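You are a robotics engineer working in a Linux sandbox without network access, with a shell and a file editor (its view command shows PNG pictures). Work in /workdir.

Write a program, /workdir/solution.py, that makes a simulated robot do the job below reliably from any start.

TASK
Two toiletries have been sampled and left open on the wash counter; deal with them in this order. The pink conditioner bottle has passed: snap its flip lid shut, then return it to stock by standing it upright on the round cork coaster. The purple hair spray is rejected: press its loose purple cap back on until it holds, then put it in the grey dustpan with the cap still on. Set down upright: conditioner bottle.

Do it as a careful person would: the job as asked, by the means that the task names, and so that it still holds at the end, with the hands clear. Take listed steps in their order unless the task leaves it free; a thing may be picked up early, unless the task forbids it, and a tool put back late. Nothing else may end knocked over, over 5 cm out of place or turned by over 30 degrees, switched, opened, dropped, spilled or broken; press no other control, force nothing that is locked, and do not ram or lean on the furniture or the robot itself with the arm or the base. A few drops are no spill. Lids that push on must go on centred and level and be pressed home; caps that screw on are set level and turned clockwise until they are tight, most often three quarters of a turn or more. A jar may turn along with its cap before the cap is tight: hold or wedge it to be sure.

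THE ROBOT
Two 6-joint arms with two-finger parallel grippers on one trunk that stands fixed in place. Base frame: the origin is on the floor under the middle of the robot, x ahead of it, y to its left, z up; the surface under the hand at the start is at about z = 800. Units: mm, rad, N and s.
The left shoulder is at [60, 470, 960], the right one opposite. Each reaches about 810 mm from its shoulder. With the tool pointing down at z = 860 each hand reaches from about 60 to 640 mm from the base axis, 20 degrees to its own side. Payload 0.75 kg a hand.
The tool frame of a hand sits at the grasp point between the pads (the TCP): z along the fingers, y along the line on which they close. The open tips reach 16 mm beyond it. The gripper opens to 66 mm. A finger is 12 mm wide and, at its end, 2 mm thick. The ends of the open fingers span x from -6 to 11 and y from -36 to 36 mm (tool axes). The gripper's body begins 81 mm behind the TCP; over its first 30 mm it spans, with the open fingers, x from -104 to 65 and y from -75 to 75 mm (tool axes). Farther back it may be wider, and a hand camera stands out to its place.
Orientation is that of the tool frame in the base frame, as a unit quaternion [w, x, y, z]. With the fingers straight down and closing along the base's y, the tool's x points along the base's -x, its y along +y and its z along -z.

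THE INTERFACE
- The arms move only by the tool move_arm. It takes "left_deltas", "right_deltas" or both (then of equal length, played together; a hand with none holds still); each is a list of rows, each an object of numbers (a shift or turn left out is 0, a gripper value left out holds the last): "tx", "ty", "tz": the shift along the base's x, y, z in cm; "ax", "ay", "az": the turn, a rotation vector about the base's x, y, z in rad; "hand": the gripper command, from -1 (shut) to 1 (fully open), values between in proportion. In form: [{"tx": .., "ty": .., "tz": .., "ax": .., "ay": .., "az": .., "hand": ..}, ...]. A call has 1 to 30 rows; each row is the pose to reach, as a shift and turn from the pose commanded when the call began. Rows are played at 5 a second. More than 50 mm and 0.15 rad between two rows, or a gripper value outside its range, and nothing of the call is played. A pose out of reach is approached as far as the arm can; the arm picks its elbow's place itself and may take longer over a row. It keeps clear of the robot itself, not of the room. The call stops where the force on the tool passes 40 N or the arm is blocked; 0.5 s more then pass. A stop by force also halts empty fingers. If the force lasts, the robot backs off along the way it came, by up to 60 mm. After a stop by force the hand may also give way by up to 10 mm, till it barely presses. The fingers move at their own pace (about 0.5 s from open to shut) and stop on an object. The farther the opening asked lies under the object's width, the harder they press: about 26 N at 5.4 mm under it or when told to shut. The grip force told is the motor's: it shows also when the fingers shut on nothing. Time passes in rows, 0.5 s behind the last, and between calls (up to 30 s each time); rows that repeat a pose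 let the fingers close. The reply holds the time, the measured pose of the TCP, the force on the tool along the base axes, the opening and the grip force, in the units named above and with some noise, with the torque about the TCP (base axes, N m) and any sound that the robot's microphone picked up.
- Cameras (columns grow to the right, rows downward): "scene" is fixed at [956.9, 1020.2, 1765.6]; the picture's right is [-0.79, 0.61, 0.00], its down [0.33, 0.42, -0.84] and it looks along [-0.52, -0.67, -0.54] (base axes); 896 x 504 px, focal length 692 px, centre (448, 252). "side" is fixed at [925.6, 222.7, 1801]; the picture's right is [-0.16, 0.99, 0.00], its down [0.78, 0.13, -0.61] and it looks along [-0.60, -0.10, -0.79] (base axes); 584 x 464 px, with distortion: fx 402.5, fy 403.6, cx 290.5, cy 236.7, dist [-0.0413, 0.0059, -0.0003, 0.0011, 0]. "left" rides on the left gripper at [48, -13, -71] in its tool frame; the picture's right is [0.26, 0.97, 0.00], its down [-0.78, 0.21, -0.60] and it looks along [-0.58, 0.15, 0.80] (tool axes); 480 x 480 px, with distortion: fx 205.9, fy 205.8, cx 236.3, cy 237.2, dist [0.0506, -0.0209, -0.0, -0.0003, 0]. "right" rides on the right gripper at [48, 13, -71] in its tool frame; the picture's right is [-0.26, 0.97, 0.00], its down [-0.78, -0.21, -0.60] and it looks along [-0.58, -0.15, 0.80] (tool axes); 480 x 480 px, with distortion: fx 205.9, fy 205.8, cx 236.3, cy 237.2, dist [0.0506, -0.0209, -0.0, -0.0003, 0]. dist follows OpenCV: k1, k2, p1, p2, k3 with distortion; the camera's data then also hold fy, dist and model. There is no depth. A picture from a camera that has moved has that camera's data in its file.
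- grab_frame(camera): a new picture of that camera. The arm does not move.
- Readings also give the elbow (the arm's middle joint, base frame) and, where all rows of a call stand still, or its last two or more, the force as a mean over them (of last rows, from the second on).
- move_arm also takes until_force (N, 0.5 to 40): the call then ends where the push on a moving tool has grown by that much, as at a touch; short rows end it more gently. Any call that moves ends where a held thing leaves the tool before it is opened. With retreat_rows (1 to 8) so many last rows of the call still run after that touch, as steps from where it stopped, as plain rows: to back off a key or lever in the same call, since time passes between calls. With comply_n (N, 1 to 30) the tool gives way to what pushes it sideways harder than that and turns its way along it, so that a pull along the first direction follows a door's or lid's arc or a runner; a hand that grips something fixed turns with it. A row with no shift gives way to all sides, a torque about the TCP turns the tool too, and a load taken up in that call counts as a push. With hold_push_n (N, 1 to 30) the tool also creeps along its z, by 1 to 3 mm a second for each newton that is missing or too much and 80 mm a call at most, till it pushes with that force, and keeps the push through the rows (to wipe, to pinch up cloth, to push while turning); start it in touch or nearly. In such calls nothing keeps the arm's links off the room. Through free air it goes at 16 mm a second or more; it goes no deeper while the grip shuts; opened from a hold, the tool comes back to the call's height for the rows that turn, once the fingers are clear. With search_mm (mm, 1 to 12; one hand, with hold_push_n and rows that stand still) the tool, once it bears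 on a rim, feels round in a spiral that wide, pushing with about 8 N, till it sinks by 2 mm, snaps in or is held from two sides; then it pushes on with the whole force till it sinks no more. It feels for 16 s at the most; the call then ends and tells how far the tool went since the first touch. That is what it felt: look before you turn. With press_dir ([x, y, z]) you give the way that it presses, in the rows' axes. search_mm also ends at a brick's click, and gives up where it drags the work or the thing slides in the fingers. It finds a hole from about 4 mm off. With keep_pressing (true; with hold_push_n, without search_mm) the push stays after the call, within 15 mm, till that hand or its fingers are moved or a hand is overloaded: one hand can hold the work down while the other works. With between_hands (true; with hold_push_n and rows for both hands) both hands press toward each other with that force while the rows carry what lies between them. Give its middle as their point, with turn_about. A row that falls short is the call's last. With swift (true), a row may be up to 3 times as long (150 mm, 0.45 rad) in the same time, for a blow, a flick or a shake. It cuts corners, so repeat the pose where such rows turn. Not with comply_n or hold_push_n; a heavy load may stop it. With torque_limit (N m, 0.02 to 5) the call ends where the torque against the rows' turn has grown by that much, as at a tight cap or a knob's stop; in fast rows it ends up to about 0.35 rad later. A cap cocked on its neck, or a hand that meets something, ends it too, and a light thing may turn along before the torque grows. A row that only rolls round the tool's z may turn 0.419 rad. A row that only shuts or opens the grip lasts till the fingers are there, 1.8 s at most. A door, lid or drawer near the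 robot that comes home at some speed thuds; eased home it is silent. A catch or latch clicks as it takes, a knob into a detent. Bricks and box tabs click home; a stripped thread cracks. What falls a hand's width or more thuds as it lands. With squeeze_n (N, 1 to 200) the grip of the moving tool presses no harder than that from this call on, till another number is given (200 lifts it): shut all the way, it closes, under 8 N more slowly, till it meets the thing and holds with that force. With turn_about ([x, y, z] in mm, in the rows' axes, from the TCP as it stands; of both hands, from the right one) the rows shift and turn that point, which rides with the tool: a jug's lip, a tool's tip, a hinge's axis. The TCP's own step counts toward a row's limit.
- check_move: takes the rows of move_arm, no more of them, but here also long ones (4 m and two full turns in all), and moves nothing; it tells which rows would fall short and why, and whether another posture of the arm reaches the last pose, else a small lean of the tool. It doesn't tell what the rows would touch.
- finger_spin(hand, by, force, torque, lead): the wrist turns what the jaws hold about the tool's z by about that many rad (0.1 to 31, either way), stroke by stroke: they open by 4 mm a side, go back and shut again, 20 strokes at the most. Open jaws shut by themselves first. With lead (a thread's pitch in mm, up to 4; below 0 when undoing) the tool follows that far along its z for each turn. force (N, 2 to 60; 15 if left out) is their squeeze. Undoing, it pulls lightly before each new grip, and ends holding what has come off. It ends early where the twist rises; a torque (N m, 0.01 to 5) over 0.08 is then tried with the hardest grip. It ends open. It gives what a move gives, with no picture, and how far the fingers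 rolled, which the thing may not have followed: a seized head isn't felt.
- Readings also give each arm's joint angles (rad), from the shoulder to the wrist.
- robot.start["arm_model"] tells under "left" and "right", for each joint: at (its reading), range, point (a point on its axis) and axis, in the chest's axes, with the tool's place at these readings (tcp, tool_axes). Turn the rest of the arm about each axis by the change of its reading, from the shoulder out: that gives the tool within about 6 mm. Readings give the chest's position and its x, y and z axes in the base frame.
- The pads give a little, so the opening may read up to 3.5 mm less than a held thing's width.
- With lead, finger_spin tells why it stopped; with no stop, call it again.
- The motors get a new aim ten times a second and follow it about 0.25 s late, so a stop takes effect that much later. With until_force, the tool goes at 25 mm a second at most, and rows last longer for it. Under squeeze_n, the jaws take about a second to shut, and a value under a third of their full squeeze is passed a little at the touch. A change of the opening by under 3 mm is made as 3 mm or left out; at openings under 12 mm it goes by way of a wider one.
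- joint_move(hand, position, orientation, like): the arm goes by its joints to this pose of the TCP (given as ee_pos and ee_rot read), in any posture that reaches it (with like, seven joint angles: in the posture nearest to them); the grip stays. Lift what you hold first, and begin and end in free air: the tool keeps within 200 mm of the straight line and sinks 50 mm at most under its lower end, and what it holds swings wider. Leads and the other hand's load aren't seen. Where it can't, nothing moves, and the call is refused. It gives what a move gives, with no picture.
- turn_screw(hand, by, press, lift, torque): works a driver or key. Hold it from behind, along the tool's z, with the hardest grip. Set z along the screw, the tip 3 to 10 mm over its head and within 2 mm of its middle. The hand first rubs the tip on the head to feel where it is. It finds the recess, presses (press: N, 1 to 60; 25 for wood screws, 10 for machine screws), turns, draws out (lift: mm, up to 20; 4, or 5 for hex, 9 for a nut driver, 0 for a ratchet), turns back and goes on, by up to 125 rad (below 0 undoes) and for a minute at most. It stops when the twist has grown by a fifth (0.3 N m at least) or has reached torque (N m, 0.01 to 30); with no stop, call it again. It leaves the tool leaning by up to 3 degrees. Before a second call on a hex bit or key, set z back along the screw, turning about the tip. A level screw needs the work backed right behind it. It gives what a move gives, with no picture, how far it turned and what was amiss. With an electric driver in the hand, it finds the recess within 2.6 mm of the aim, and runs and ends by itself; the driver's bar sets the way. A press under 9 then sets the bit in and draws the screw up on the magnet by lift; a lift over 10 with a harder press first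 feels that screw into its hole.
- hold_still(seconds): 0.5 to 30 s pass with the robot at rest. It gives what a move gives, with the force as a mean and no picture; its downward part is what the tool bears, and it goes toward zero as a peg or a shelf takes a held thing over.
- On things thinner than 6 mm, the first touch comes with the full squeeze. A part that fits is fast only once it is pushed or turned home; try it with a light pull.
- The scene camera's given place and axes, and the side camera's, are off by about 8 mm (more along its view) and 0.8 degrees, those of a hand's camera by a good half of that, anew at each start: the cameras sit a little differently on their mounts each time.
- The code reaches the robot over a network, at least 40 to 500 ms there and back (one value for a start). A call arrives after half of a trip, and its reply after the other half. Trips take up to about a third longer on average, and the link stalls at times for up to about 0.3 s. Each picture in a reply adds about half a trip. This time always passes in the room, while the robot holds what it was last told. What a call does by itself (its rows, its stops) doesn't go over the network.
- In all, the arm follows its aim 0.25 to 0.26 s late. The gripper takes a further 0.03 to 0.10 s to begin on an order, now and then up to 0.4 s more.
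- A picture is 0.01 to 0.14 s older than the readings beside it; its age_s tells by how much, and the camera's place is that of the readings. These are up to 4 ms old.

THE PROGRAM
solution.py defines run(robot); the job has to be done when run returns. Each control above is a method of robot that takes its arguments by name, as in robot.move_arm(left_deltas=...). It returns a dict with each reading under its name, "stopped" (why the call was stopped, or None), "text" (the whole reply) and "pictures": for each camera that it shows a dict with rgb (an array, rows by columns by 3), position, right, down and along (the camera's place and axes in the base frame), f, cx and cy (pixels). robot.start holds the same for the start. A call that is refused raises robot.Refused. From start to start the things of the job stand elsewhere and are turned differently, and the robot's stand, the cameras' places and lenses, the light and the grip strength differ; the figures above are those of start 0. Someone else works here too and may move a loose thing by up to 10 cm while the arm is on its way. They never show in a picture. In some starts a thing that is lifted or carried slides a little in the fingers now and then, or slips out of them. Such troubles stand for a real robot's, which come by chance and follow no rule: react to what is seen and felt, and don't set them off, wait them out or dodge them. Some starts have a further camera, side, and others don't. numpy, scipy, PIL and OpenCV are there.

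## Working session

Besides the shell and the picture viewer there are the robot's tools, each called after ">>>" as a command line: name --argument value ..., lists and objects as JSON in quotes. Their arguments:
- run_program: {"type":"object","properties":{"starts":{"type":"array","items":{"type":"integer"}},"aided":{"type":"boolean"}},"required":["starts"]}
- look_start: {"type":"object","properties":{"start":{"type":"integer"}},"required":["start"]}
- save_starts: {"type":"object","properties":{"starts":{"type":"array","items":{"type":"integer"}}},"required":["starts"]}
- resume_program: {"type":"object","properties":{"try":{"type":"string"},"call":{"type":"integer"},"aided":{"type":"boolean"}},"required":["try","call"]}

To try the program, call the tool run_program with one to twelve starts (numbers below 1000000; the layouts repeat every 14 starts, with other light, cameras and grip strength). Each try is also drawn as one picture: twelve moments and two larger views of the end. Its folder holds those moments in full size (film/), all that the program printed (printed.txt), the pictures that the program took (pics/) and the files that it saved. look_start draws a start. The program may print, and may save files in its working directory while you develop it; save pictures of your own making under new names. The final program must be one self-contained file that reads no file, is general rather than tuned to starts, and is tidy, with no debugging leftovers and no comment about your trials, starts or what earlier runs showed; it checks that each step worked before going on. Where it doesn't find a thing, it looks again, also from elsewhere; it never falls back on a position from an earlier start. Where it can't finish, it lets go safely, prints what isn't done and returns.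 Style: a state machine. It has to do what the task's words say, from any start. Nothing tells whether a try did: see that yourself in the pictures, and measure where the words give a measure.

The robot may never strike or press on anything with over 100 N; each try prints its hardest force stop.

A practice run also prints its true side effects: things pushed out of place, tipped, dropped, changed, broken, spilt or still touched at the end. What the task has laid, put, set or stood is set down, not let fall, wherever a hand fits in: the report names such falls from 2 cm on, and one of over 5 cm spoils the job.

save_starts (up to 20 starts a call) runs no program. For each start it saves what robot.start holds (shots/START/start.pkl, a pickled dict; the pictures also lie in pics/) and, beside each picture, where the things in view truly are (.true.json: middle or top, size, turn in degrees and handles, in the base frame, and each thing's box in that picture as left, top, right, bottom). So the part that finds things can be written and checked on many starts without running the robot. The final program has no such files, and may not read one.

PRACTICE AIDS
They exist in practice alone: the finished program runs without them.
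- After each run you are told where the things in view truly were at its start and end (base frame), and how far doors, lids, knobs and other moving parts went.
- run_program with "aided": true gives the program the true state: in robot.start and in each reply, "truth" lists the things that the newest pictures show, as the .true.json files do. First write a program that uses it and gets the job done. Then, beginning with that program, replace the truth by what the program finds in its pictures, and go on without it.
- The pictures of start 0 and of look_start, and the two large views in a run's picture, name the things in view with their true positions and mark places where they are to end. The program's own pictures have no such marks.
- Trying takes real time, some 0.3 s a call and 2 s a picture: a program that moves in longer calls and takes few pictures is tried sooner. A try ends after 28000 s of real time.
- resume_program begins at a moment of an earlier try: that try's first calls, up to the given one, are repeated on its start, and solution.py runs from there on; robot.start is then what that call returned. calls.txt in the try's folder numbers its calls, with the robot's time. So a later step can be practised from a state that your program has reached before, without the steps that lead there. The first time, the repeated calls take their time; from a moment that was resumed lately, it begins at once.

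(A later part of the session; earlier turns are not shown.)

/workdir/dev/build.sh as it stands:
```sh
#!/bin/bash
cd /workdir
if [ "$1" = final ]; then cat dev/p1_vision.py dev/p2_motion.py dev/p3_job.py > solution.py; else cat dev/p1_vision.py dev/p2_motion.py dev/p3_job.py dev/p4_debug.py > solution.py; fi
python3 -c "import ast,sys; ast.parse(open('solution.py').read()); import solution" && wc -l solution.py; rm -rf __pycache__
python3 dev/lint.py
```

```bash
cd /workdir; cat dev/p3_job.py; cat dev/p4_debug.py
```

```text
# ---------------------------------------------------------------- the job

CARRY_HEIGHT = 22.0
PAN_FLOOR = 5.0
CAP_PITCHES = (40, 45, 35)
MOST_SETBACKS = 10
MOST_VISITS = 14


def posts(thing):
    """Upright cylinders (x, y, top, radius, height) that cover a thing."""
    if thing.kind is DUSTPAN:
        sides = [(x, y, np.interp(x, [PAN_LIP, 30], [4, 52]), 5) for x in np.arange(-100, PAN_BACK, 12)
                 for y in (-PAN_HALF_WIDTH, PAN_HALF_WIDTH)]
        back = [(PAN_BACK - 4, y, 52, 8) for y in np.arange(-PAN_HALF_WIDTH, PAN_HALF_WIDTH + 1, 10)]
        handle = [(x, 0, 64, 12) for x in np.linspace(PAN_BACK, PAN_END - 8, 11)]
        floor = [(x, y, PAN_FLOOR, 40) for x, y in grid([-100, -50, 0, 50], [-90, -45, 0, 45, 90])]
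        local = sides + back + handle + floor
    elif thing.kind is BOTTLE:
        lid_edge = HINGE + turn([0, thing.lid, 0]) @ [-41, 0, 0]
        local = [(0, -15, 165, 24), (0, 15, 165, 24), (0, 0, 205, 24), (lid_edge[0] * 0.7, 0, lid_edge[2] + 4, 20)]
    else:
        local = [(0, 0, thing.kind.height, thing.kind.radius)]
    local = np.array(local, float)
    return np.c_[thing.point(local[:, :3]), local[:, 3], local[:, 2]]


def hinge_axis(bottle, arm):
    """The direction along the lid's hinge that leads away from the arm."""
    axis = heading(bottle.yaw + np.pi / 2)
    return axis if axis @ (bottle.foot - arm.shoulder) > 0 else -axis


class Job:
    """The state machine. Each state is a method that does one step and returns the next state.

    The two inspecting states look at the scene and decide what is left to do; every setback
    leads back to one of them.
    """

    def __init__(self, robot):
        self.robot = robot
        self.left, self.right = Arm(robot, "left"), Arm(robot, "right")
        self.fixed_cameras = [name for name in ("scene", "side") if name in robot.start["pictures"]]
        self.things, self.marks, self.done = {}, {}, set()
        self.visits, self.trail, self.failed_in = Counter(), [], []

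    def run(self):
        stages = ((self.left, self.inspect_bottle), (self.right, self.inspect_spray))
        for arm, inspect in stages:
            if not self.run_stage(arm, inspect):
                break
        steps = ("shut the conditioner's lid", "stand the conditioner on the coaster",
                 "cap the hair spray", "put the hair spray in the dustpan")
        missing = [text for key, text in zip(("lid", "coaster", "cap", "dustpan"), steps) if key not in self.done]
        print("Not done: " + "; ".join(missing) if missing else "All done.")

    def run_stage(self, arm, inspect):
        state, setbacks = inspect, 0
        while state and setbacks <= MOST_SETBACKS and self.visits[state] < MOST_VISITS:
            print(state.__name__)
            self.visits[state] += 1
            try:
                state = state()
            except (Setback, self.robot.Refused) as trouble:
                print("setback:", trouble)
                setbacks += 1
                self.failed_in.append(arm.rot)
                self.withdraw(arm)
                state = inspect
        self.withdraw(arm)
        self.attempt(self.travel, arm, arm.home)
        return state is None

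    def attempt(self, action, *arguments):
        try:
            action(*arguments)
        except (Setback, self.robot.Refused) as trouble:
            print("setback:", trouble)

    # ------------------------------------------------------------ states: the conditioner

    def inspect_bottle(self):
        bottle = self.find(self.left, BOTTLE)
        if bottle.lid > 30 * DEG:
            self.done.discard("lid")
        if "lid" not in self.done:
            return self.tip_lid if bottle.lid > 65 * DEG else self.snap_lid
        self.things[BOTTLE.name] = replace(bottle, lid=0.0, latched=True)
        bottle = self.observe(self.left, BOTTLE, loosely=True)
        coaster = self.find(self.left, COASTER)
        if apart(bottle.foot, coaster.foot) < 20:
            self.done.add("coaster")
            return None
        self.mark(COASTER)
        self.find(self.left, DUSTPAN)
        return self.take_bottle

    def tip_lid(self):
        """Pinch the open lid lightly and swing it past the upright; a push would tip the bottle."""
        arm = self.left

        def pinch(bottle, angle):
            along = hinge_axis(bottle, arm)
            inward = unit(bottle.lid_point(0, 0, angle) - bottle.lid_point(1, 0, angle))
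            rot = np.column_stack([inward, np.cross(along, inward), along])
            return bottle.lid_point(31, LID_MIDDLE, angle) - 10 * along, rot

        def before_lid(bottle, gap):
            pos, rot = backed(pinch(bottle, bottle.lid), gap)
            return pos + 0.4 * max(gap - 45, 0) * rot[:, 0], rot

        arm.grip(32)
        bottle = self.approach(arm, BOTTLE, before_lid, (115, 45, 0))
        arm.grip(0, squeeze=3)
        if not 4 < arm.opening < 18:
            raise Setback("the fingers missed the flip lid")
        angles = np.linspace(bottle.lid, 47 * DEG, 16)[1:]
        arm.follow([pinch(bottle, angle) for angle in angles])
        arm.grip(arm.opening + 8)
        arm.move((backed(arm.pose, 55)[0], pinch(bottle, 60 * DEG)[1]), step=8)  # eases the wrist off its end
        self.things[BOTTLE.name] = replace(bottle, lid=50 * DEG)
        return self.tip_lid if self.observe(arm, BOTTLE).lid > 65 * DEG else self.snap_lid

    def snap_lid(self):
        """Press the lid down with the shut fingertips until it clicks."""
        arm = self.left
        bottle = self.things[BOTTLE.name]
        arm.grip(0)
        rot = self.choose_attitude(arm, bottle.lid_point(32, 25, bottle.lid), (62, 70, 78), ignore=BOTTLE,
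                                   yaw=bearing(hinge_axis(bottle, arm)), spread=20)

        def on_lid(bottle, angle, gap):
            return bottle.lid_point(27 + 5 * min(angle, 1), 9 + gap, angle) - rot @ FINGERTIP, rot

        def before_lid(bottle, gap):
            pos, _ = backed(on_lid(bottle, bottle.lid, 14), gap)
            return pos - 0.25 * gap * UP, rot

        bottle = self.approach(arm, BOTTLE, before_lid, (80, 0))
        arm.heard = ""
        angles = np.linspace(bottle.lid, 0, 2 + int(abs(bottle.lid) / (7 * DEG)))
        arm.follow([on_lid(bottle, angle, 0) for angle in angles], pressing=True)
        for depth in (6, 12, 18):
            if "click" not in arm.heard:
                arm.move(on_lid(bottle, 0, -depth), step=3, pressing=True)
        arm.move(on_lid(bottle, 0, 12), step=8)
        arm.move(backed(arm.pose, 30))
        self.things[BOTTLE.name] = replace(bottle, lid=0)
        if self.observe(arm, BOTTLE).lid > (7 if "click" in arm.heard else 2.5) * DEG:
            raise Setback("the flip lid is not shut")
        self.done.add("lid")
        return self.inspect_bottle

    def take_bottle(self):
        arm, coaster, seen_from_above = self.left, self.things[COASTER.name], self.things[BOTTLE.name]

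        def grasp(bottle, gap):
            return backed((bottle.point([0, 0, 124]), tool(bearing(hinge_axis(bottle, arm)), 55 * DEG)), gap)

        bottle = self.take(arm, BOTTLE, grasp, (130, 70, 0))
        if apart(bottle.foot, seen_from_above.foot) < 25:
            # The hand's readings are off by another amount in this posture than at the lookout.
            self.things[COASTER.name] = replace(coaster, foot=coaster.foot + bottle.foot - seen_from_above.foot)
        return self.stand_bottle

    def stand_bottle(self):
        self.deliver(self.left, COASTER, COASTER.height, self.left.rot)
        return self.inspect_bottle

    # ------------------------------------------------------------ states: the hair spray

    def inspect_spray(self):
        can = self.find(self.right, CAN, CAPPED_CAN)
        pan = self.find(self.right, DUSTPAN)
        if can.kind is CAN:
            self.done.discard("cap")
            self.right.heard = ""
            self.find(self.right, CAP)
            return self.take_cap
        self.things.pop(CAP.name, None)
        if "snap" not in self.right.heard:
            return self.retake_cap
        self.done.add("cap")
        x, y, _ = pan.local(can.foot)
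        if abs(x) < 50 and abs(y) < 80:
            self.done.add("dustpan")
            return None
        self.mark(DUSTPAN)
        return self.take_can

    def take_cap(self):
        arm, height = self.right, 27 * UP
        rot = self.choose_attitude(arm, self.things[CAP.name].foot + height, CAP_PITCHES, ignore=CAP)
        self.take(arm, CAP, lambda cap, gap: backed((cap.foot + height, rot), gap), (110, 50, 0))
        return self.fit_cap

    def fit_cap(self):
        """Look at the whole can past the cap, then lower the cap over the valve, centred and level."""
        arm = self.right
        top = self.things[CAN.name].foot + 180 * UP
        rot = self.choose_attitude(arm, top, (arm.pitch,), ignore=CAN)
        yaw = bearing(rot[:, 2])
        beside = min((top - 65 * heading(yaw) + side * heading(yaw + np.pi / 2) for side in (85, -85)),
                     key=lambda pos: arm.strain(pos, rot) - 0.1 * arm.wrist_room(pos, rot)) - top

        def over(can, height):
            return arm.pose_for(can.foot + height * UP + beside * (height > 180), rot)

        try:
            can = self.approach(arm, CAN, over, (190, 166, 150), tolerance=2)
        except Moved as trouble:
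            if self.visits[self.fit_cap] % 3 == 0:
                raise
            print(trouble)
            arm.shift(max(over(self.things[CAN.name], 190)[0][2] - arm.pos[2], 0) * UP, step=10)
            self.things[CAN.name] = self.hint([CAN]) or self.things[CAN.name]
            return self.fit_cap
        arm.move(over(can, CAP_SEAT), step=4, pressing=True)
        if arm.pos[2] > over(can, CAP_SEAT + 9)[0][2]:
            arm.move(over(can, 175), step=8)
            return self.fit_cap
        return self.press_cap

    def retake_cap(self):
        """Grip a cap that lies on the can but has not been heard to snap."""
        arm, height = self.right, (CAP_SEAT + 27) * UP
        rot = self.choose_attitude(arm, self.things[CAN.name].foot + height, CAP_PITCHES, ignore=CAN)
        arm.grip(OPEN)
        self.approach(arm, CAN, lambda can, gap: backed((can.foot + height, rot), gap), (110, 50, 0))
        arm.grip(0)
        return self.press_cap

    def press_cap(self):
        arm = self.right
        pos, rot = arm.pose
        for depth in (7, 12, 17, 22):
            if "snap" not in arm.heard:
                arm.move((pos - depth * UP, rot), step=3, pressing=True)
        arm.move((pos, rot))
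        self.things[CAN.name] = replace(self.things[CAN.name], kind=CAPPED_CAN)
        self.let_go(arm)
        if "snap" not in arm.heard:
            raise Setback("the cap has not snapped on")
        return self.inspect_spray

    def take_can(self):
        arm, height = self.right, 95 * UP
        rot = self.choose_attitude(arm, self.things[CAN.name].foot + height, (55, 60), ignore=CAN)
        self.take(arm, CAN, lambda can, gap: backed((can.foot + height, rot), gap), (120, 55, 0))
        return self.bin_can

    def bin_can(self):
        arm = self.right
        rot = self.choose_attitude(arm, self.things[DUSTPAN.name].foot + 110 * UP, (arm.pitch,), ignore=DUSTPAN)
        self.deliver(arm, DUSTPAN, PAN_FLOOR, rot)
        return self.inspect_spray

    # ------------------------------------------------------------ seeing

    def fixed_views(self):
        return {name: View(self.robot.grab_frame(camera=name)["pictures"][name]) for name in self.fixed_cameras}

    def note(self, arm, thing):
        arm.lean = thing.lean
        self.things[thing.kind.name] = thing
        return thing

    def find(self, arm, *kinds):
        """Find a thing of one of these kinds with the hand's camera; a doubtful match needs two views."""
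        if arm.opening < OPEN - 3:
            arm.grip(OPEN)
        doubtful = []
        for spot, swing in self.likely_spots(arm, kinds):
            pose = self.lookout(arm, spot, swing)
            if np.linalg.norm(pose[0] - arm.pos) > 30 or angle_between(pose[1], arm.rot) > 10 * DEG:
                self.travel(arm, pose)
            view = arm.look()
            if kinds[0] in (COASTER, DUSTPAN):
                for tall in (thing for thing in self.things.values() if thing.kind.height > 100):
                    view.hide(view.parts(replace(tall, lean=None)))
            found = best(search(view, kind, spot, 190) for kind in kinds)
            if found is None:
                continue
            found = best([found, measure(view, found)])
            confirmed = any(apart(found.foot, foot) < 25 < apart(arm.pos, seen_from) for foot, seen_from in doubtful)
            if confirmed or found.fit > found.kind.least_fit + 0.15:
                return self.note(arm, found)
            doubtful.append((found.foot, arm.pos))
        raise Setback(f"the {kinds[0].name} is nowhere to be seen")

    def likely_spots(self, arm, kinds):
        """Where it was last seen, where the fixed cameras show it, and then all over the counter."""
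        known = self.things.get(kinds[0].name)
        if known:
            yield known.foot, 0
        hint = self.hint(kinds)
        if hint:
            for swing in (0, 35 * DEG, -35 * DEG):
                yield hint.foot, swing
        for spot in grid([430], np.arange(-450, 400, 200), [COUNTER]):
            if apart(spot, arm.shoulder) < 750:
                yield spot, 0

    def hint(self, kinds):
        return best(search(view, kind) for view in self.fixed_views().values() for kind in kinds)

    def lookout(self, arm, spot, swing):
        """A pose above everything from which the hand's camera sees a spot at a slant."""
        outward, distance = bearing(spot - arm.shoulder), apart(spot, arm.shoulder)
        back = np.clip(170, distance - 520, distance - 170)
        pos = spot - back * heading(outward + swing)
        return np.r_[pos[:2], CLEAR_HEIGHT], tool(outward + swing, 15 * DEG)

    def observe(self, arm, kind, loosely=False):
        """Measure a thing anew from where the hand is."""
        view, known = arm.look(), self.things[kind.name]
        seen = remeasure(view, known, loosely)
        if seen is None:
            seen = search(view, known.kind, known.foot) if loosely else remeasure(view, known, True)
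        if seen is None:
            raise Moved(f"lost sight of the {kind.name}")
        return self.note(arm, seen)

    def mark(self, kind):
        """Note where the fixed cameras show a thing, so that they can tell later if it has moved."""
        near = self.things[kind.name].foot
        self.marks[kind] = {name: search(view, kind, near, 80) for name, view in self.fixed_views().items()}

    def follow_marks(self, kind):
        """Shift a thing's known place by as much as the fixed cameras saw it move."""
        moves = []
        for name, view in self.fixed_views().items():
            before = self.marks[kind][name]
            now = before and best([measure(view, before), search(view, kind, before.foot)])
            if now:
                moves.append((now.fit * now.colour, name, before, now))
        if not moves:
            return False
        _, name, before, now = max(moves)
        if apart(now.foot, before.foot) < 8:
            return False
        known = self.things[kind.name]
        self.things[kind.name] = replace(known, foot=known.foot + now.foot - before.foot,
                                         yaw=known.yaw + now.yaw - before.yaw)
        self.marks[kind] = dict.fromkeys(self.fixed_cameras) | {name: now}
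        return True

    # ------------------------------------------------------------ moving

    def obstacles(self, ignore=None):
        return np.concatenate([np.zeros((0, 5))] + [posts(thing) for name, thing in self.things.items()
                                                    if not (ignore and name == ignore.name)])

    def room(self, arm, poses, ignore=None):
        """The least distance from the hand and its load to the known things, over these poses."""
        obstacles = self.obstacles(ignore)
        x, y, top, radius, _ = obstacles[obstacles[:, 4] > 10].T
        least, outer = np.inf, arm.outer_points()
        for pos, rot in poses:
            points = (pos + outer @ rot.T)[:, :, None]
            aside, above = np.hypot(points[:, 0] - x, points[:, 1] - y) - radius, points[:, 2] - top
            least = np.maximum(aside, above).min(initial=least)
        return least

    def bare(self, spot, radius):
        """Whether the counter is free of known things round a spot."""
        obstacles = self.obstacles()
        return np.all(apart(obstacles.T, spot) > obstacles[:, 3] + radius + 10)

    def choose_attitude(self, arm, point, pitches, ignore=None, yaw=None, spread=110):
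        """The orientation in which the hand comes to a point with most room and least strain.

        One in which a step has failed before is less welcome, so that the next try differs.
        """
        yaw = bearing(point - arm.shoulder) if yaw is None else yaw
        options = []
        for swing, pitch in grid(np.arange(-spread, spread + 1, 10), pitches):
            rot = tool(yaw + swing * DEG, pitch * DEG)
            poses = [backed((point, rot), gap) for gap in ((0,) if arm.load else (110, 55, 0))]
            strain = max(arm.strain(*pose) for pose in poses)
            if arm.load:
                strain += max(arm.strain(*pose) for pose in line(arm.pose, poses[0], 15))
            failures = sum(angle_between(rot, other) < 12 * DEG for other in self.failed_in)
            cost = (0.1 * abs(swing) + 0.3 * abs(pitch - pitches[0]) + strain + 3 * failures
                    + 2 * angle_between(rot, arm.rot) - min(self.room(arm, poses, ignore), 35))
            options.append((cost, poses))
        for _, poses in sorted(options, key=lambda option: option[0])[:8]:
            if arm.reaches(poses):
                return poses[0][1]
        raise Setback(f"the {arm.side} hand cannot get there")

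    def route(self, arm, goal, step, detours=()):
        """The poses on the way: straight, by a detour, or over the top, whichever first has room."""
        wanted = np.clip(self.room(arm, [arm.pose, goal]), 12, 30) - 4
        ways = [[arm.pose, *vias, goal] for vias in ([], *detours)]
        ways += [[(np.r_[pos[:2], max(pos[2], height)], rot) for pos, rot in (arm.pose, goal)]
                 for height in np.arange(max(arm.pos[2], goal[0][2]), CLEAR_HEIGHT + 40, 20)]
        for stops in ways:
            in_reach = all(np.linalg.norm(arm.wrist(*stop)) < 590 for stop in stops[1:-1])
            if in_reach and self.room(arm, polyline(stops, 12)) >= wanted:
                break
        return polyline([arm.pose, *stops, goal], step)

    def travel(self, arm, goal):
        arm.follow(self.route(arm, goal, 20 if arm.load else 30))

    def approach(self, arm, kind, plan, gaps, tolerance=3.5):
        """Go to plan(thing, gap) for each gap in turn, measuring the thing anew at every stop."""
        thing = self.things[kind.name]
        self.travel(arm, plan(thing, gaps[0]))
        for gap, next_gap in zip(gaps, [*gaps[1:], None]):
            allowed = 15 if gap == gaps[0] else 2 * tolerance if next_gap is not None else tolerance
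            for tries in range(4):
                thing = self.observe(arm, kind, loosely=gap == gaps[0])
                miss = np.linalg.norm(plan(thing, gap)[0] - arm.pos)
                if miss < allowed * (1 + tries / 3):
                    break
                if miss > (45 if gap == gaps[0] else 20):
                    raise Moved(f"the {kind.name} has moved")
                arm.move(plan(thing, gap), step=8)
            else:
                raise Setback(f"the hand does not settle at the {kind.name}")
            if next_gap is not None:
                arm.move(plan(thing, next_gap), step=12)
        return thing

    def take(self, arm, kind, plan, gaps):
        """Grip a thing, lift it a little and make sure that it came along. Returns it as it stood."""
        if arm.opening < OPEN - 3:
            arm.grip(OPEN)
        thing = self.approach(arm, kind, plan, gaps, tolerance=4.5)
        arm.grip(0)
        if not 36 < arm.opening < 52:
            raise Setback(f"the fingers missed the {kind.name}")
        arm.hold(self.things.pop(kind.name))
        self.trail = [(thing.foot, arm.rot)]
        arm.shift(CARRY_HEIGHT * UP, step=7)
        arm.look()
        return thing

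    def deliver(self, arm, kind, surface, rot):
        """Carry the load low, in short legs, and set it down on a surface in the middle of a thing."""
        level, gripped_at = self.trail[0][0][2], arm.load[1]

        def above(height):
            return arm.pose_for(np.r_[self.things[kind.name].foot[:2], level + height], rot)

        path = []
        for _ in range(16):
            if self.follow_marks(kind) or not path and apart(arm.pos, above(0)[0]) > 15:
                path = self.route(arm, above(CARRY_HEIGHT), 14, self.detours(arm, above(CARRY_HEIGHT)))
            if not path:
                return self.set_down(arm, above(surface + 3))
            if np.linalg.norm(arm.load[1] - gripped_at) > 12:
                raise Setback("the load has slid in the fingers")
            count = int(np.ceil(len(path) / np.ceil(len(path) / 8)))
            arm.follow(path[:count])
            path = path[count:]
            if arm.held().foot[2] < level + 2 * CARRY_HEIGHT:
                self.trail.append((np.r_[arm.held().foot[:2], level], arm.rot))
            arm.look()
        raise Setback(f"the load did not get to the {kind.name}")

    def detours(self, arm, goal):
        """Ways for a low load round the dustpan's handle, and in over its lip."""
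        pan = self.things[DUSTPAN.name]
        side = np.sign(pan.local(arm.pos)[1])
        beyond, before = PAN_END + 74, PAN_LIP - 20
        ways = [[(beyond, -side * 45)], [(beyond, side * 45), (beyond, -side * 45)],
                [(before, side * 40)], [(before - 30, side * (PAN_HALF_WIDTH + 40)), (before - 30, side * 40)]]
        return [[(np.r_[pan.point([x, y, 0])[:2], max(arm.pos[2], goal[0][2])], goal[1]) for x, y in way]
                for way in ways]

    def set_down(self, arm, pose):
        """From this pose, lower the load until a surface bears it, and let go."""
        pos, rot = pose
        for depth in np.arange(0, 70, 6):
            before = arm.pos[2]
            arm.move((pos - depth * UP, rot), step=4, pressing=True)
            if arm.pos[2] > pos[2] - depth + 5 and before - arm.pos[2] < 3.5:
                break
        else:
            raise Setback("nothing bears the load")
        arm.move(arm.pose)
        self.let_go(arm)

    def let_go(self, arm):
        """Open the fingers and draw them back; a load is taken to stand where it was held."""
        if arm.load and arm.load[0].kind is not CAP:
            thing = arm.held()
            self.things[thing.kind.name] = replace(thing, foot=np.r_[thing.foot[:2], COUNTER])
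        arm.load = None
        arm.grip(OPEN if arm.opening > 25 else arm.opening + 8)
        arm.move(backed(arm.pose, 80), step=14)

    def withdraw(self, arm):
        """Put down what the hand holds and draw it out of the work."""
        if arm.load and arm.opening > 30:
            self.attempt(self.put_down, arm)
        if arm.load or self.room(arm, [arm.pose]) < 15:
            self.attempt(self.let_go, arm)
        self.attempt(arm.unwind)

    def put_down(self, arm):
        """Set the load down on the last bare spot that it has passed."""
        radius = arm.load[0].kind.radius
        spot, rot = next((stop for stop in reversed(self.trail) if self.bare(stop[0], radius)), self.trail[0])
        pos, rot = arm.pose_for(spot + CARRY_HEIGHT * UP, rot)
        if apart(pos, arm.pos) < 20:
            pos = np.r_[arm.pos[:2], max(pos[2], min(arm.pos[2], pos[2] + 25))]
        else:
            pos = pos + 20 * UP
            arm.shift(20 * UP, step=7)
            self.travel(arm, (pos, rot))
        self.set_down(arm, (pos, rot))


def run(robot):
    Job(robot).run()


# ================= DEBUG TAIL (development only) =================
import pickle as _pk, time as _time
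np.set_printoptions(precision=1, suppress=True, linewidth=200)
import builtins as _b
_lines = []
def print(*a):
    s = ' '.join(map(str, a)); _lines.append(s)
    if s.startswith(('setback', 'All', 'Not', 'calls')): _b.print(s)
class _Proxy:
    def __init__(s, r):
        s._r = r; s.start = r.start; s.Refused = r.Refused; s.n = 0; s.T = {}; s.log = [('start', {}, r.start, r.start)]; s.last = r.start; s.upd(r.start)
    def upd(s, r):
        for t in r.get('truth') or []: s.T[t['name'] + ('_top' if 'top' in t else '')] = t
    def __getattr__(s, name):
        def f(**k):
            r = getattr(s._r, name)(**k); s.n += 1; s.upd(r)
            if 'clock' in r: s.last = r
            s.log.append((name, k, r, s.last))
            if r.get('heard') or r.get('stopped'): print('     !!', s.n, r.get('heard'), r.get('stopped'))
            if name == 'check_move' and any('short' in x for x in r if x != 'text'): print('     check', r['text'][:200])
            return r
        return f
_P = None; _shots = []; _dump = []
_TN = {'conditioner bottle': ('conditioner bottle', 97.5), 'purple cap': ('lid', 21.5), 'hair spray': ('hair spray can', 77), 'coaster': ('coaster', 3), 'dustpan': ('dustpan_top', 5)}
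def _truth(th):
    n, h = _TN[th.kind.name]; t = _P.T.get(n)
    if not t: return ''
    c = np.array(t.get('centre', t.get('top')))
    s = 'true %s err %s tilt %s' % (c, th.foot + h * UP - c, t.get('tilt'))
    if th.kind is BOTTLE: s += ' yaw %.0f lid %s' % (t['yaw'] + 90, _P.T.get('conditioner bottle flip lid', {}).get('now'))
    return s
def _desc(th):
    return '%s%s %s yaw %.0f lid %.1f lean %s fit %.2f col %.2f' % (th.kind.name, '+cap' * (th.kind is CAPPED_CAN), th.foot, th.yaw / DEG, th.lid / DEG, th.lean / DEG, th.fit, th.colour)
def _overlay(view, th, label):
    im = np.ascontiguousarray(np.uint8(255 * (np.clip(view.rgb, 0, 255) / 255.) ** .7))
    if th is not None:
        for part in view.parts(th): cv2.polylines(im, [cv2.convexHull(np.int32(view.project(part) * 8))], True, (0, 255, 0) if th.sure else (255, 0, 0), 1, cv2.LINE_AA, 3)
    cv2.putText(im, label, (4, 474), 0, .7, (255, 255, 0), 2)
    _shots.append(cv2.resize(im, (320, 320), interpolation=cv2.INTER_AREA))
_look = Arm.look
def _l(s):
    f = s.mount_fit; s.view = v = _look(s)
    if s.mount_fit != f: print('     mount', s.side, s.mount, round(s.mount_fit, 2))
    return v
Arm.look = _l
_note = Job.note
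def _n(s, arm, th):
    print('   %3d see' % _P.n, _desc(th), _truth(th)); _overlay(arm.view, th, '%d' % _P.n)
    return _note(s, arm, th)
Job.note = _n
_obs = Job.observe
def _o(s, arm, kind, *a, **k):
    try: return _obs(s, arm, kind, *a, **k)
    except Setback:
        if kind.name in s.things and hasattr(arm, 'view'):
            m = measure(arm.view, s.things[kind.name]); print('   %3d LOST' % _P.n, _desc(m), _truth(m)); _overlay(arm.view, m, '%d lost' % _P.n)
        raise
Job.observe = _o
_cl = Arm.check_load
def _c(s, view):
    old = s.load
    try: _cl(s, view)
    except Setback:
        m = measure(view, s.held(), 3, 2 * DEG, 2 * DEG, True); print('   %3d LOAD?' % _P.n, _desc(m), _truth(m)); _overlay(view, m, '%d load?' % _P.n); raise
    h = s.held(); print('   %3d held' % _P.n, _desc(h), 'in hand', s.load[1], 'd', s.load[1] - old[1], _truth(h)); _overlay(view, h, '%d held' % _P.n)
Arm.check_load = _c
_play = Arm.play
def _p(s, path, pressing):
    p0 = s.pos
    try: _play(s, path, pressing)
    finally:
        z = s.rot[:, 2]
        print('   %3d %s %s' % (_P.n, s.side[0], 'press' if pressing else 'move'), s.pos - p0, 'to', s.pos, 'yaw %.0f pitch %.0f' % (bearing(z) / DEG, np.arccos(-z[2]) / DEG), 'err', s.pos - path[-1][0], rotvec(s.rot @ path[-1][1].T) / DEG, 'F', _P.last[s.side + '_force'], 'op', s.opening, 't', _P.last['clock'])
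Arm.play = _p
_grip = Arm.grip
def _g(s, *a, **k):
    _grip(s, *a, **k); print('   %3d grip' % _P.n, a, k, s.opening)
Arm.grip = _g
_fm = Job.follow_marks
def _f(s, kind):
    r = _fm(s, kind); print('   %3d marks' % _P.n, r, {k: v and (v.foot[:2], round(v.fit, 2)) for k, v in s.marks[kind].items()}); return r
Job.follow_marks = _f
MOST_SETBACKS = 4
def run(robot):
    global _P
    _P = _Proxy(robot); t0 = _time.time()
    try: Job(_P).run()
    finally:
        print('calls', _P.n, 'clock', _P.last['clock'], 'real', round(_time.time() - t0))
        open('debug.txt', 'w').write('\n'.join(_lines) + '\n')
        _pk.dump(_P.log, open('log.pkl', 'wb'))
        for k in range(0, len(_shots), 30):
            ims = _shots[k:k + 30]; ims += [ims[0] * 0] * (-len(ims) % 6)
            cv2.imwrite('seen%d.jpg' % (k // 30), np.vstack([np.hstack(ims[i:i + 6]) for i in range(0, len(ims), 6)])[..., ::-1])
```

```bash
cd /workdir; dev/build.sh
```

```text
1433 solution.py
unused globals set()
```

>>> run_program --starts '[4000,4001,4002,4003,4004,4005,4006,4007,4008,4009,4010,4011]' --aided true

```text
start 4000: the program ran to its end; ended at 183 s after 164 calls; force stops 0; side effects: none; picture: runs/022_start4000/film.png
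truly, at the start (base frame, mm): conditioner bottle flip lid middle [515.0, 220.0, 1012.0], turned to 120.0 degrees (shut 0.0, open 150.0); conditioner bottle middle [480.0, 220.0, 897.0], turned -90.0 degrees; coaster middle [300.0, 270.0, 803.0], turned -90.0 degrees; hair spray can middle [373.0, -170.0, 877.0], turned -39.0 degrees; dustpan top [370.0, 80.0, 805.0], turned -90.0 degrees
truly, at the end (base frame, mm): conditioner bottle flip lid middle [309.0, 267.0, 1006.0], turned to -0.0 degrees (shut 0.0, open 150.0); conditioner bottle middle [309.0, 267.0, 903.0], turned -88.0 degrees; coaster middle [301.0, 269.0, 803.0], turned -90.0 degrees; hair spray can middle [375.0, 81.0, 881.0], turned -13.0 degrees; dustpan top [370.0, 80.0, 805.0], turned -90.0 degrees
truly, parts that move: conditioner bottle flip lid turns from 0 (shut) to 150 (open) degrees: 120 at the start, -0 to 124.1 on the way, -0 at the end; top left vanity drawer slides from 0 (shut) to 465 (open) mm: 0 at the start, 0 to 0 on the way, 0 at the end; second left vanity drawer slides from 0 (shut) to 465 (open) mm: 0 at the start, 0 to 0 on the way, 0 at the end
All done.
calls 164 clock 183.2 real 401

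start 4001: the program ran to its end; ended at 194 s after 162 calls; force stops 0; side effects: none; picture: runs/022_start4001/film.png
truly, at the start (base frame, mm): conditioner bottle flip lid middle [565.0, 120.0, 1012.0], turned to 120.0 degrees (shut 0.0, open 150.0); conditioner bottle middle [530.0, 120.0, 897.0], turned -90.0 degrees; coaster middle [350.0, 170.0, 803.0], turned -90.0 degrees; hair spray can middle [424.0, -344.0, 877.0], turned -33.0 degrees; dustpan top [420.0, -20.0, 805.0], turned -90.0 degrees; lid middle [340.0, -230.0, 821.0], turned -90.0 degrees; dustpan middle [420.0, 18.0, 832.0], turned -90.0 degrees
truly, at the end (base frame, mm): conditioner bottle flip lid middle [345.0, 175.0, 1006.0], turned to -0.0 degrees (shut 0.0, open 150.0); conditioner bottle middle [345.0, 175.0, 903.0], turned -90.0 degrees; coaster middle [350.0, 169.0, 803.0], turned -90.0 degrees; hair spray can middle [417.0, -16.0, 881.0], turned 8.0 degrees; dustpan top [420.0, -20.0, 805.0], turned -90.0 degrees; lid middle [417.0, -16.0, 948.0], turned -60.0 degrees; dustpan middle [420.0, 18.0, 832.0], turned -90.0 degrees
truly, parts that move: conditioner bottle flip lid turns from 0 (shut) to 150 (open) degrees: 120 at the start, -0 to 120 on the way, -0 at the end; top left vanity drawer slides from 0 (shut) to 465 (open) mm: 0 at the start, 0 to 0 on the way, 0 at the end; second left vanity drawer slides from 0 (shut) to 465 (open) mm: 0 at the start, 0 to 0 on the way, 0 at the end
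All done.
calls 162 clock 194.3 real 391

start 4002: the program ran to its end; ended at 253 s after 162 calls; force stops 0; side effects: none; picture: runs/022_start4002/film.png
truly, at the start (base frame, mm): conditioner bottle flip lid middle [515.0, 170.0, 1012.0], turned to 120.0 degrees (shut 0.0, open 150.0); conditioner bottle middle [480.0, 170.0, 897.0], turned -90.0 degrees; coaster middle [300.0, 220.0, 803.0], turned -90.0 degrees; hair spray can middle [377.0, -263.0, 877.0], turned 76.0 degrees; dustpan top [370.0, 30.0, 805.0], turned -90.0 degrees; lid middle [290.0, -180.0, 821.0], turned -90.0 degrees; dustpan middle [370.0, 68.0, 832.0], turned -90.0 degrees
truly, at the end (base frame, mm): conditioner bottle flip lid middle [302.0, 217.0, 1006.0], turned to -0.0 degrees (shut 0.0, open 150.0); conditioner bottle middle [302.0, 217.0, 903.0], turned -90.0 degrees; coaster middle [301.0, 219.0, 803.0], turned -90.0 degrees; hair spray can middle [392.0, 26.0, 881.0], turned 112.0 degrees; dustpan top [370.0, 30.0, 805.0], turned -90.0 degrees; lid middle [392.0, 26.0, 948.0], turned -21.0 degrees; dustpan middle [370.0, 68.0, 832.0], turned -90.0 degrees
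truly, parts that move: conditioner bottle flip lid turns from 0 (shut) to 150 (open) degrees: 120 at the start, -0 to 120.2 on the way, -0 at the end; top left vanity drawer slides from 0 (shut) to 465 (open) mm: 0 at the start, 0 to 0 on the way, 0 at the end; second left vanity drawer slides from 0 (shut) to 465 (open) mm: 0 at the start, 0 to 0 on the way, 0 at the end
All done.
calls 162 clock 253.1 real 476

start 4003: the program ran to its end; ended at 176 s after 168 calls; force stops 0; side effects: none; picture: runs/022_start4003/film.png
truly, at the start (base frame, mm): conditioner bottle flip lid middle [515.0, 120.0, 1012.0], turned to 120.0 degrees (shut 0.0, open 150.0); conditioner bottle middle [480.0, 120.0, 897.0], turned -90.0 degrees; coaster middle [300.0, 170.0, 803.0], turned -90.0 degrees; hair spray can middle [352.0, -313.0, 877.0], turned -155.0 degrees; dustpan top [370.0, -20.0, 805.0], turned -90.0 degrees; lid middle [290.0, -230.0, 821.0], turned -90.0 degrees; dustpan middle [370.0, 18.0, 832.0], turned -90.0 degrees
truly, at the end (base frame, mm): conditioner bottle flip lid middle [305.0, 168.0, 1006.0], turned to -0.0 degrees (shut 0.0, open 150.0); conditioner bottle middle [306.0, 168.0, 903.0], turned -86.0 degrees; coaster middle [301.0, 169.0, 803.0], turned -90.0 degrees; hair spray can middle [386.0, -15.0, 881.0], turned -128.0 degrees; dustpan top [370.0, -20.0, 805.0], turned -90.0 degrees; lid middle [386.0, -15.0, 948.0], turned -40.0 degrees; dustpan middle [370.0, 18.0, 832.0], turned -90.0 degrees
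truly, parts that move: conditioner bottle flip lid turns from 0 (shut) to 150 (open) degrees: 120 at the start, -0 to 120.7 on the way, -0 at the end; top left vanity drawer slides from 0 (shut) to 465 (open) mm: 0 at the start, 0 to 0 on the way, 0 at the end; second left vanity drawer slides from 0 (shut) to 465 (open) mm: 0 at the start, 0 to 0 on the way, 0 at the end
All done.
calls 168 clock 176.3 real 390

start 4004: the program ran to its end; ended at 178 s after 173 calls; force stops 0; side effects: none; picture: runs/022_start4004/film.png
truly, at the start (base frame, mm): conditioner bottle flip lid middle [565.0, 70.0, 1012.0], turned to 120.0 degrees (shut 0.0, open 150.0); conditioner bottle middle [530.0, 70.0, 897.0], turned -90.0 degrees; coaster middle [350.0, 120.0, 803.0], turned -90.0 degrees; hair spray can middle [437.0, -367.0, 877.0], turned -88.0 degrees; dustpan top [420.0, -70.0, 805.0], turned -90.0 degrees; lid middle [340.0, -280.0, 821.0], turned -90.0 degrees; dustpan middle [420.0, -32.0, 832.0], turned -90.0 degrees
truly, at the end (base frame, mm): conditioner bottle flip lid middle [352.0, 115.0, 1006.0], turned to -0.0 degrees (shut 0.0, open 150.0); conditioner bottle middle [352.0, 115.0, 903.0], turned -89.0 degrees; coaster middle [350.0, 119.0, 803.0], turned -90.0 degrees; hair spray can middle [428.0, -66.0, 881.0], turned -43.0 degrees; dustpan top [420.0, -70.0, 805.0], turned -90.0 degrees; lid middle [428.0, -65.0, 948.0], turned -54.0 degrees; dustpan middle [420.0, -32.0, 832.0], turned -90.0 degrees
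truly, parts that move: conditioner bottle flip lid turns from 0 (shut) to 150 (open) degrees: 120 at the start, -0 to 120.1 on the way, -0 at the end; top left vanity drawer slides from 0 (shut) to 465 (open) mm: 0 at the start, 0 to 0 on the way, 0 at the end; second left vanity drawer slides from 0 (shut) to 465 (open) mm: 0 at the start, 0 to 0 on the way, 0 at the end
All done.
calls 173 clock 178.2 real 383

start 4005: the program ran to its end; ended at 210 s after 166 calls; force stops 0; side effects: none; picture: runs/022_start4005/film.png
truly, at the start (base frame, mm): conditioner bottle flip lid middle [515.0, 70.0, 1012.0], turned to 120.0 degrees (shut 0.0, open 150.0); conditioner bottle middle [480.0, 70.0, 897.0], turned -90.0 degrees; coaster middle [300.0, 120.0, 803.0], turned -90.0 degrees; hair spray can middle [295.0, -378.0, 877.0], turned 127.0 degrees; dustpan top [370.0, -70.0, 805.0], turned -90.0 degrees; lid middle [290.0, -280.0, 821.0], turned -90.0 degrees; dustpan middle [370.0, -32.0, 832.0], turned -90.0 degrees
truly, at the end (base frame, mm): conditioner bottle flip lid middle [292.0, 118.0, 1006.0], turned to -0.0 degrees (shut 0.0, open 150.0); conditioner bottle middle [292.0, 118.0, 903.0], turned -92.0 degrees; coaster middle [300.0, 120.0, 803.0], turned -90.0 degrees; hair spray can middle [371.0, -65.0, 881.0], turned 146.0 degrees; dustpan top [370.0, -70.0, 805.0], turned -90.0 degrees; lid middle [371.0, -64.0, 948.0], turned -8.0 degrees; dustpan middle [370.0, -32.0, 832.0], turned -90.0 degrees
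truly, parts that move: conditioner bottle flip lid turns from 0 (shut) to 150 (open) degrees: 120 at the start, -0 to 124.6 on the way, -0 at the end; top left vanity drawer slides from 0 (shut) to 465 (open) mm: 0 at the start, 0 to 0 on the way, 0 at the end; second left vanity drawer slides from 0 (shut) to 465 (open) mm: 0 at the start, 0 to 0 on the way, 0 at the end
All done.
calls 166 clock 209.6 real 430

start 4006: the program ran to its end; ended at 240 s after 164 calls; force stops 0; side effects: none; picture: runs/022_start4006/film.png
truly, at the start (base frame, mm): conditioner bottle flip lid middle [565.0, 270.0, 1012.0], turned to 120.0 degrees (shut 0.0, open 150.0); conditioner bottle middle [530.0, 270.0, 897.0], turned -90.0 degrees; coaster middle [350.0, 320.0, 803.0], turned -90.0 degrees; hair spray can middle [442.0, -159.0, 877.0], turned 61.0 degrees; dustpan top [420.0, 130.0, 805.0], turned -90.0 degrees
truly, at the end (base frame, mm): conditioner bottle flip lid middle [352.0, 312.0, 1006.0], turned to -0.0 degrees (shut 0.0, open 150.0); conditioner bottle middle [353.0, 312.0, 903.0], turned -88.0 degrees; coaster middle [351.0, 320.0, 803.0], turned -90.0 degrees; hair spray can middle [419.0, 133.0, 881.0], turned 78.0 degrees; dustpan top [420.0, 130.0, 805.0], turned -90.0 degrees
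truly, parts that move: conditioner bottle flip lid turns from 0 (shut) to 150 (open) degrees: 120 at the start, -0 to 120.5 on the way, -0 at the end; top left vanity drawer slides from 0 (shut) to 465 (open) mm: 0 at the start, 0 to 0 on the way, 0 at the end; second left vanity drawer slides from 0 (shut) to 465 (open) mm: 0 at the start, 0 to 0 on the way, 0 at the end
All done.
calls 164 clock 240.1 real 448

start 4007: the program ran to its end; ended at 188 s after 168 calls; force stops 0; side effects: none; picture: runs/022_start4007/film.png
truly, at the start (base frame, mm): conditioner bottle flip lid middle [515.0, 70.0, 1012.0], turned to 120.0 degrees (shut 0.0, open 150.0); conditioner bottle middle [480.0, 70.0, 897.0], turned -90.0 degrees; coaster middle [300.0, 120.0, 803.0], turned -90.0 degrees; hair spray can middle [417.0, -340.0, 877.0], turned 152.0 degrees; dustpan top [370.0, -70.0, 805.0], turned -90.0 degrees; lid middle [290.0, -280.0, 821.0], turned -90.0 degrees; dustpan middle [370.0, -32.0, 832.0], turned -90.0 degrees
truly, at the end (base frame, mm): conditioner bottle flip lid middle [286.0, 123.0, 1006.0], turned to -0.0 degrees (shut 0.0, open 150.0); conditioner bottle middle [287.0, 123.0, 903.0], turned -94.0 degrees; coaster middle [300.0, 120.0, 803.0], turned -90.0 degrees; hair spray can middle [352.0, -67.0, 881.0], turned -167.0 degrees; dustpan top [370.0, -70.0, 805.0], turned -90.0 degrees; lid middle [352.0, -67.0, 948.0], turned -60.0 degrees; dustpan middle [370.0, -32.0, 832.0], turned -90.0 degrees
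truly, parts that move: conditioner bottle flip lid turns from 0 (shut) to 150 (open) degrees: 120 at the start, -0 to 123.8 on the way, -0 at the end; top left vanity drawer slides from 0 (shut) to 465 (open) mm: 0 at the start, 0 to 0 on the way, 0 at the end; pop-up plug slides from 0 (shut) to 11 (open) mm: -0 at the start, -0 to -0 on the way, -0 at the end; second left vanity drawer slides from 0 (shut) to 465 (open) mm: 0 at the start, 0 to 0 on the way, 0 at the end
All done.
calls 168 clock 187.5 real 417

start 4008: the program ran to its end; ended at 221 s after 190 calls; force stops 0; side effects: none; picture: runs/022_start4008/film.png
truly, at the start (base frame, mm): conditioner bottle flip lid middle [565.0, 120.0, 1012.0], turned to 120.0 degrees (shut 0.0, open 150.0); conditioner bottle middle [530.0, 120.0, 897.0], turned -90.0 degrees; coaster middle [350.0, 170.0, 803.0], turned -90.0 degrees; hair spray can middle [418.0, -204.0, 877.0], turned -2.0 degrees; dustpan top [420.0, -20.0, 805.0], turned -90.0 degrees; lid middle [340.0, -230.0, 821.0], turned -90.0 degrees; dustpan middle [420.0, 18.0, 832.0], turned -90.0 degrees
truly, at the end (base frame, mm): conditioner bottle flip lid middle [352.0, 171.0, 1006.0], turned to -0.0 degrees (shut 0.0, open 150.0); conditioner bottle middle [352.0, 171.0, 903.0], turned -88.0 degrees; coaster middle [350.0, 169.0, 803.0], turned -90.0 degrees; hair spray can middle [427.0, -21.0, 881.0], turned 24.0 degrees; dustpan top [420.0, -20.0, 805.0], turned -90.0 degrees; lid middle [427.0, -20.0, 948.0], turned -77.0 degrees; dustpan middle [420.0, 18.0, 832.0], turned -90.0 degrees
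truly, parts that move: conditioner bottle flip lid turns from 0 (shut) to 150 (open) degrees: 120 at the start, -0 to 120 on the way, -0 at the end; top left vanity drawer slides from 0 (shut) to 465 (open) mm: 0 at the start, 0 to 0 on the way, 0 at the end; second left vanity drawer slides from 0 (shut) to 465 (open) mm: 0 at the start, 0 to 0 on the way, 0 at the end
setback: the load has slid in the fingers
All done.
calls 190 clock 221.0 real 438

start 4009: the program ran to its end; ended at 168 s after 164 calls; force stops 0; side effects: none; picture: runs/022_start4009/film.png
truly, at the start (base frame, mm): conditioner bottle flip lid middle [565.0, 70.0, 1012.0], turned to 120.0 degrees (shut 0.0, open 150.0); conditioner bottle middle [530.0, 70.0, 897.0], turned -90.0 degrees; coaster middle [350.0, 120.0, 803.0], turned -90.0 degrees; hair spray can middle [422.0, -358.0, 877.0], turned -20.0 degrees; dustpan top [420.0, -70.0, 805.0], turned -90.0 degrees; lid middle [340.0, -280.0, 821.0], turned -90.0 degrees; dustpan middle [420.0, -32.0, 832.0], turned -90.0 degrees
truly, at the end (base frame, mm): conditioner bottle flip lid middle [349.0, 119.0, 1006.0], turned to -0.0 degrees (shut 0.0, open 150.0); conditioner bottle middle [349.0, 119.0, 903.0], turned -88.0 degrees; coaster middle [351.0, 119.0, 803.0], turned -90.0 degrees; hair spray can middle [417.0, -61.0, 881.0], turned 21.0 degrees; dustpan top [420.0, -70.0, 805.0], turned -90.0 degrees; lid middle [417.0, -60.0, 948.0], turned -47.0 degrees; dustpan middle [420.0, -32.0, 832.0], turned -90.0 degrees
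truly, parts that move: conditioner bottle flip lid turns from 0 (shut) to 150 (open) degrees: 120 at the start, -0 to 120 on the way, -0 at the end; top left vanity drawer slides from 0 (shut) to 465 (open) mm: 0 at the start, 0 to 0 on the way, 0 at the end; second left vanity drawer slides from 0 (shut) to 465 (open) mm: 0 at the start, 0 to 0 on the way, 0 at the end
All done.
calls 164 clock 168.2 real 362

start 4010: the program ran to its end; ended at 188 s after 168 calls; force stops 0; side effects: none; picture: runs/022_start4010/film.png
truly, at the start (base frame, mm): conditioner bottle flip lid middle [515.0, 170.0, 1012.0], turned to 120.0 degrees (shut 0.0, open 150.0); conditioner bottle middle [480.0, 170.0, 897.0], turned -90.0 degrees; coaster middle [300.0, 220.0, 803.0], turned -90.0 degrees; hair spray can middle [410.0, -209.0, 877.0], turned 58.0 degrees; dustpan top [370.0, 30.0, 805.0], turned -90.0 degrees; lid middle [290.0, -180.0, 821.0], turned -90.0 degrees; dustpan middle [370.0, 68.0, 832.0], turned -90.0 degrees; hairbrush middle [576.0, 313.0, 820.0], turned -42.0 degrees
truly, at the end (base frame, mm): conditioner bottle flip lid middle [291.0, 214.0, 1006.0], turned to -0.0 degrees (shut 0.0, open 150.0); conditioner bottle middle [291.0, 214.0, 903.0], turned -93.0 degrees; coaster middle [300.0, 220.0, 803.0], turned -90.0 degrees; hair spray can middle [361.0, 39.0, 881.0], turned 87.0 degrees; dustpan top [370.0, 30.0, 805.0], turned -90.0 degrees; lid middle [361.0, 40.0, 948.0], turned -67.0 degrees; dustpan middle [370.0, 68.0, 832.0], turned -90.0 degrees; hairbrush middle [576.0, 313.0, 820.0], turned -42.0 degrees
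truly, parts that move: conditioner bottle flip lid turns from 0 (shut) to 150 (open) degrees: 120 at the start, -0 to 123.4 on the way, -0 at the end; top left vanity drawer slides from 0 (shut) to 465 (open) mm: 0 at the start, 0 to 0 on the way, 0 at the end; pop-up plug slides from 0 (shut) to 11 (open) mm: -0 at the start, -0 to -0 on the way, -0 at the end; second left vanity drawer slides from 0 (shut) to 465 (open) mm: 0 at the start, 0 to 0 on the way, 0 at the end
All done.
calls 168 clock 187.6 real 394

start 4011: the program ran to its end; ended at 184 s after 163 calls; force stops 0; side effects: none; picture: runs/022_start4011/film.png
truly, at the start (base frame, mm): conditioner bottle flip lid middle [515.0, 120.0, 1012.0], turned to 120.0 degrees (shut 0.0, open 150.0); conditioner bottle middle [480.0, 120.0, 897.0], turned -90.0 degrees; coaster middle [300.0, 170.0, 803.0], turned -90.0 degrees; hair spray can middle [369.0, -343.0, 877.0], turned -137.0 degrees; dustpan top [370.0, -20.0, 805.0], turned -90.0 degrees; lid middle [290.0, -230.0, 821.0], turned -90.0 degrees; dustpan middle [370.0, 18.0, 832.0], turned -90.0 degrees
truly, at the end (base frame, mm): conditioner bottle flip lid middle [305.0, 161.0, 1006.0], turned to -0.0 degrees (shut 0.0, open 150.0); conditioner bottle middle [306.0, 161.0, 903.0], turned -86.0 degrees; coaster middle [301.0, 170.0, 803.0], turned -90.0 degrees; hair spray can middle [388.0, -15.0, 881.0], turned -103.0 degrees; dustpan top [370.0, -20.0, 805.0], turned -90.0 degrees; lid middle [388.0, -15.0, 948.0], turned -59.0 degrees; dustpan middle [370.0, 18.0, 832.0], turned -90.0 degrees
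truly, parts that move: conditioner bottle flip lid turns from 0 (shut) to 150 (open) degrees: 120 at the start, -0 to 126.5 on the way, -0 at the end; top left vanity drawer slides from 0 (shut) to 465 (open) mm: 0 at the start, 0 to 0 on the way, 0 at the end; second left vanity drawer slides from 0 (shut) to 465 (open) mm: 0 at the start, 0 to 0 on the way, 0 at the end
All done.
calls 163 clock 183.6 real 389
```

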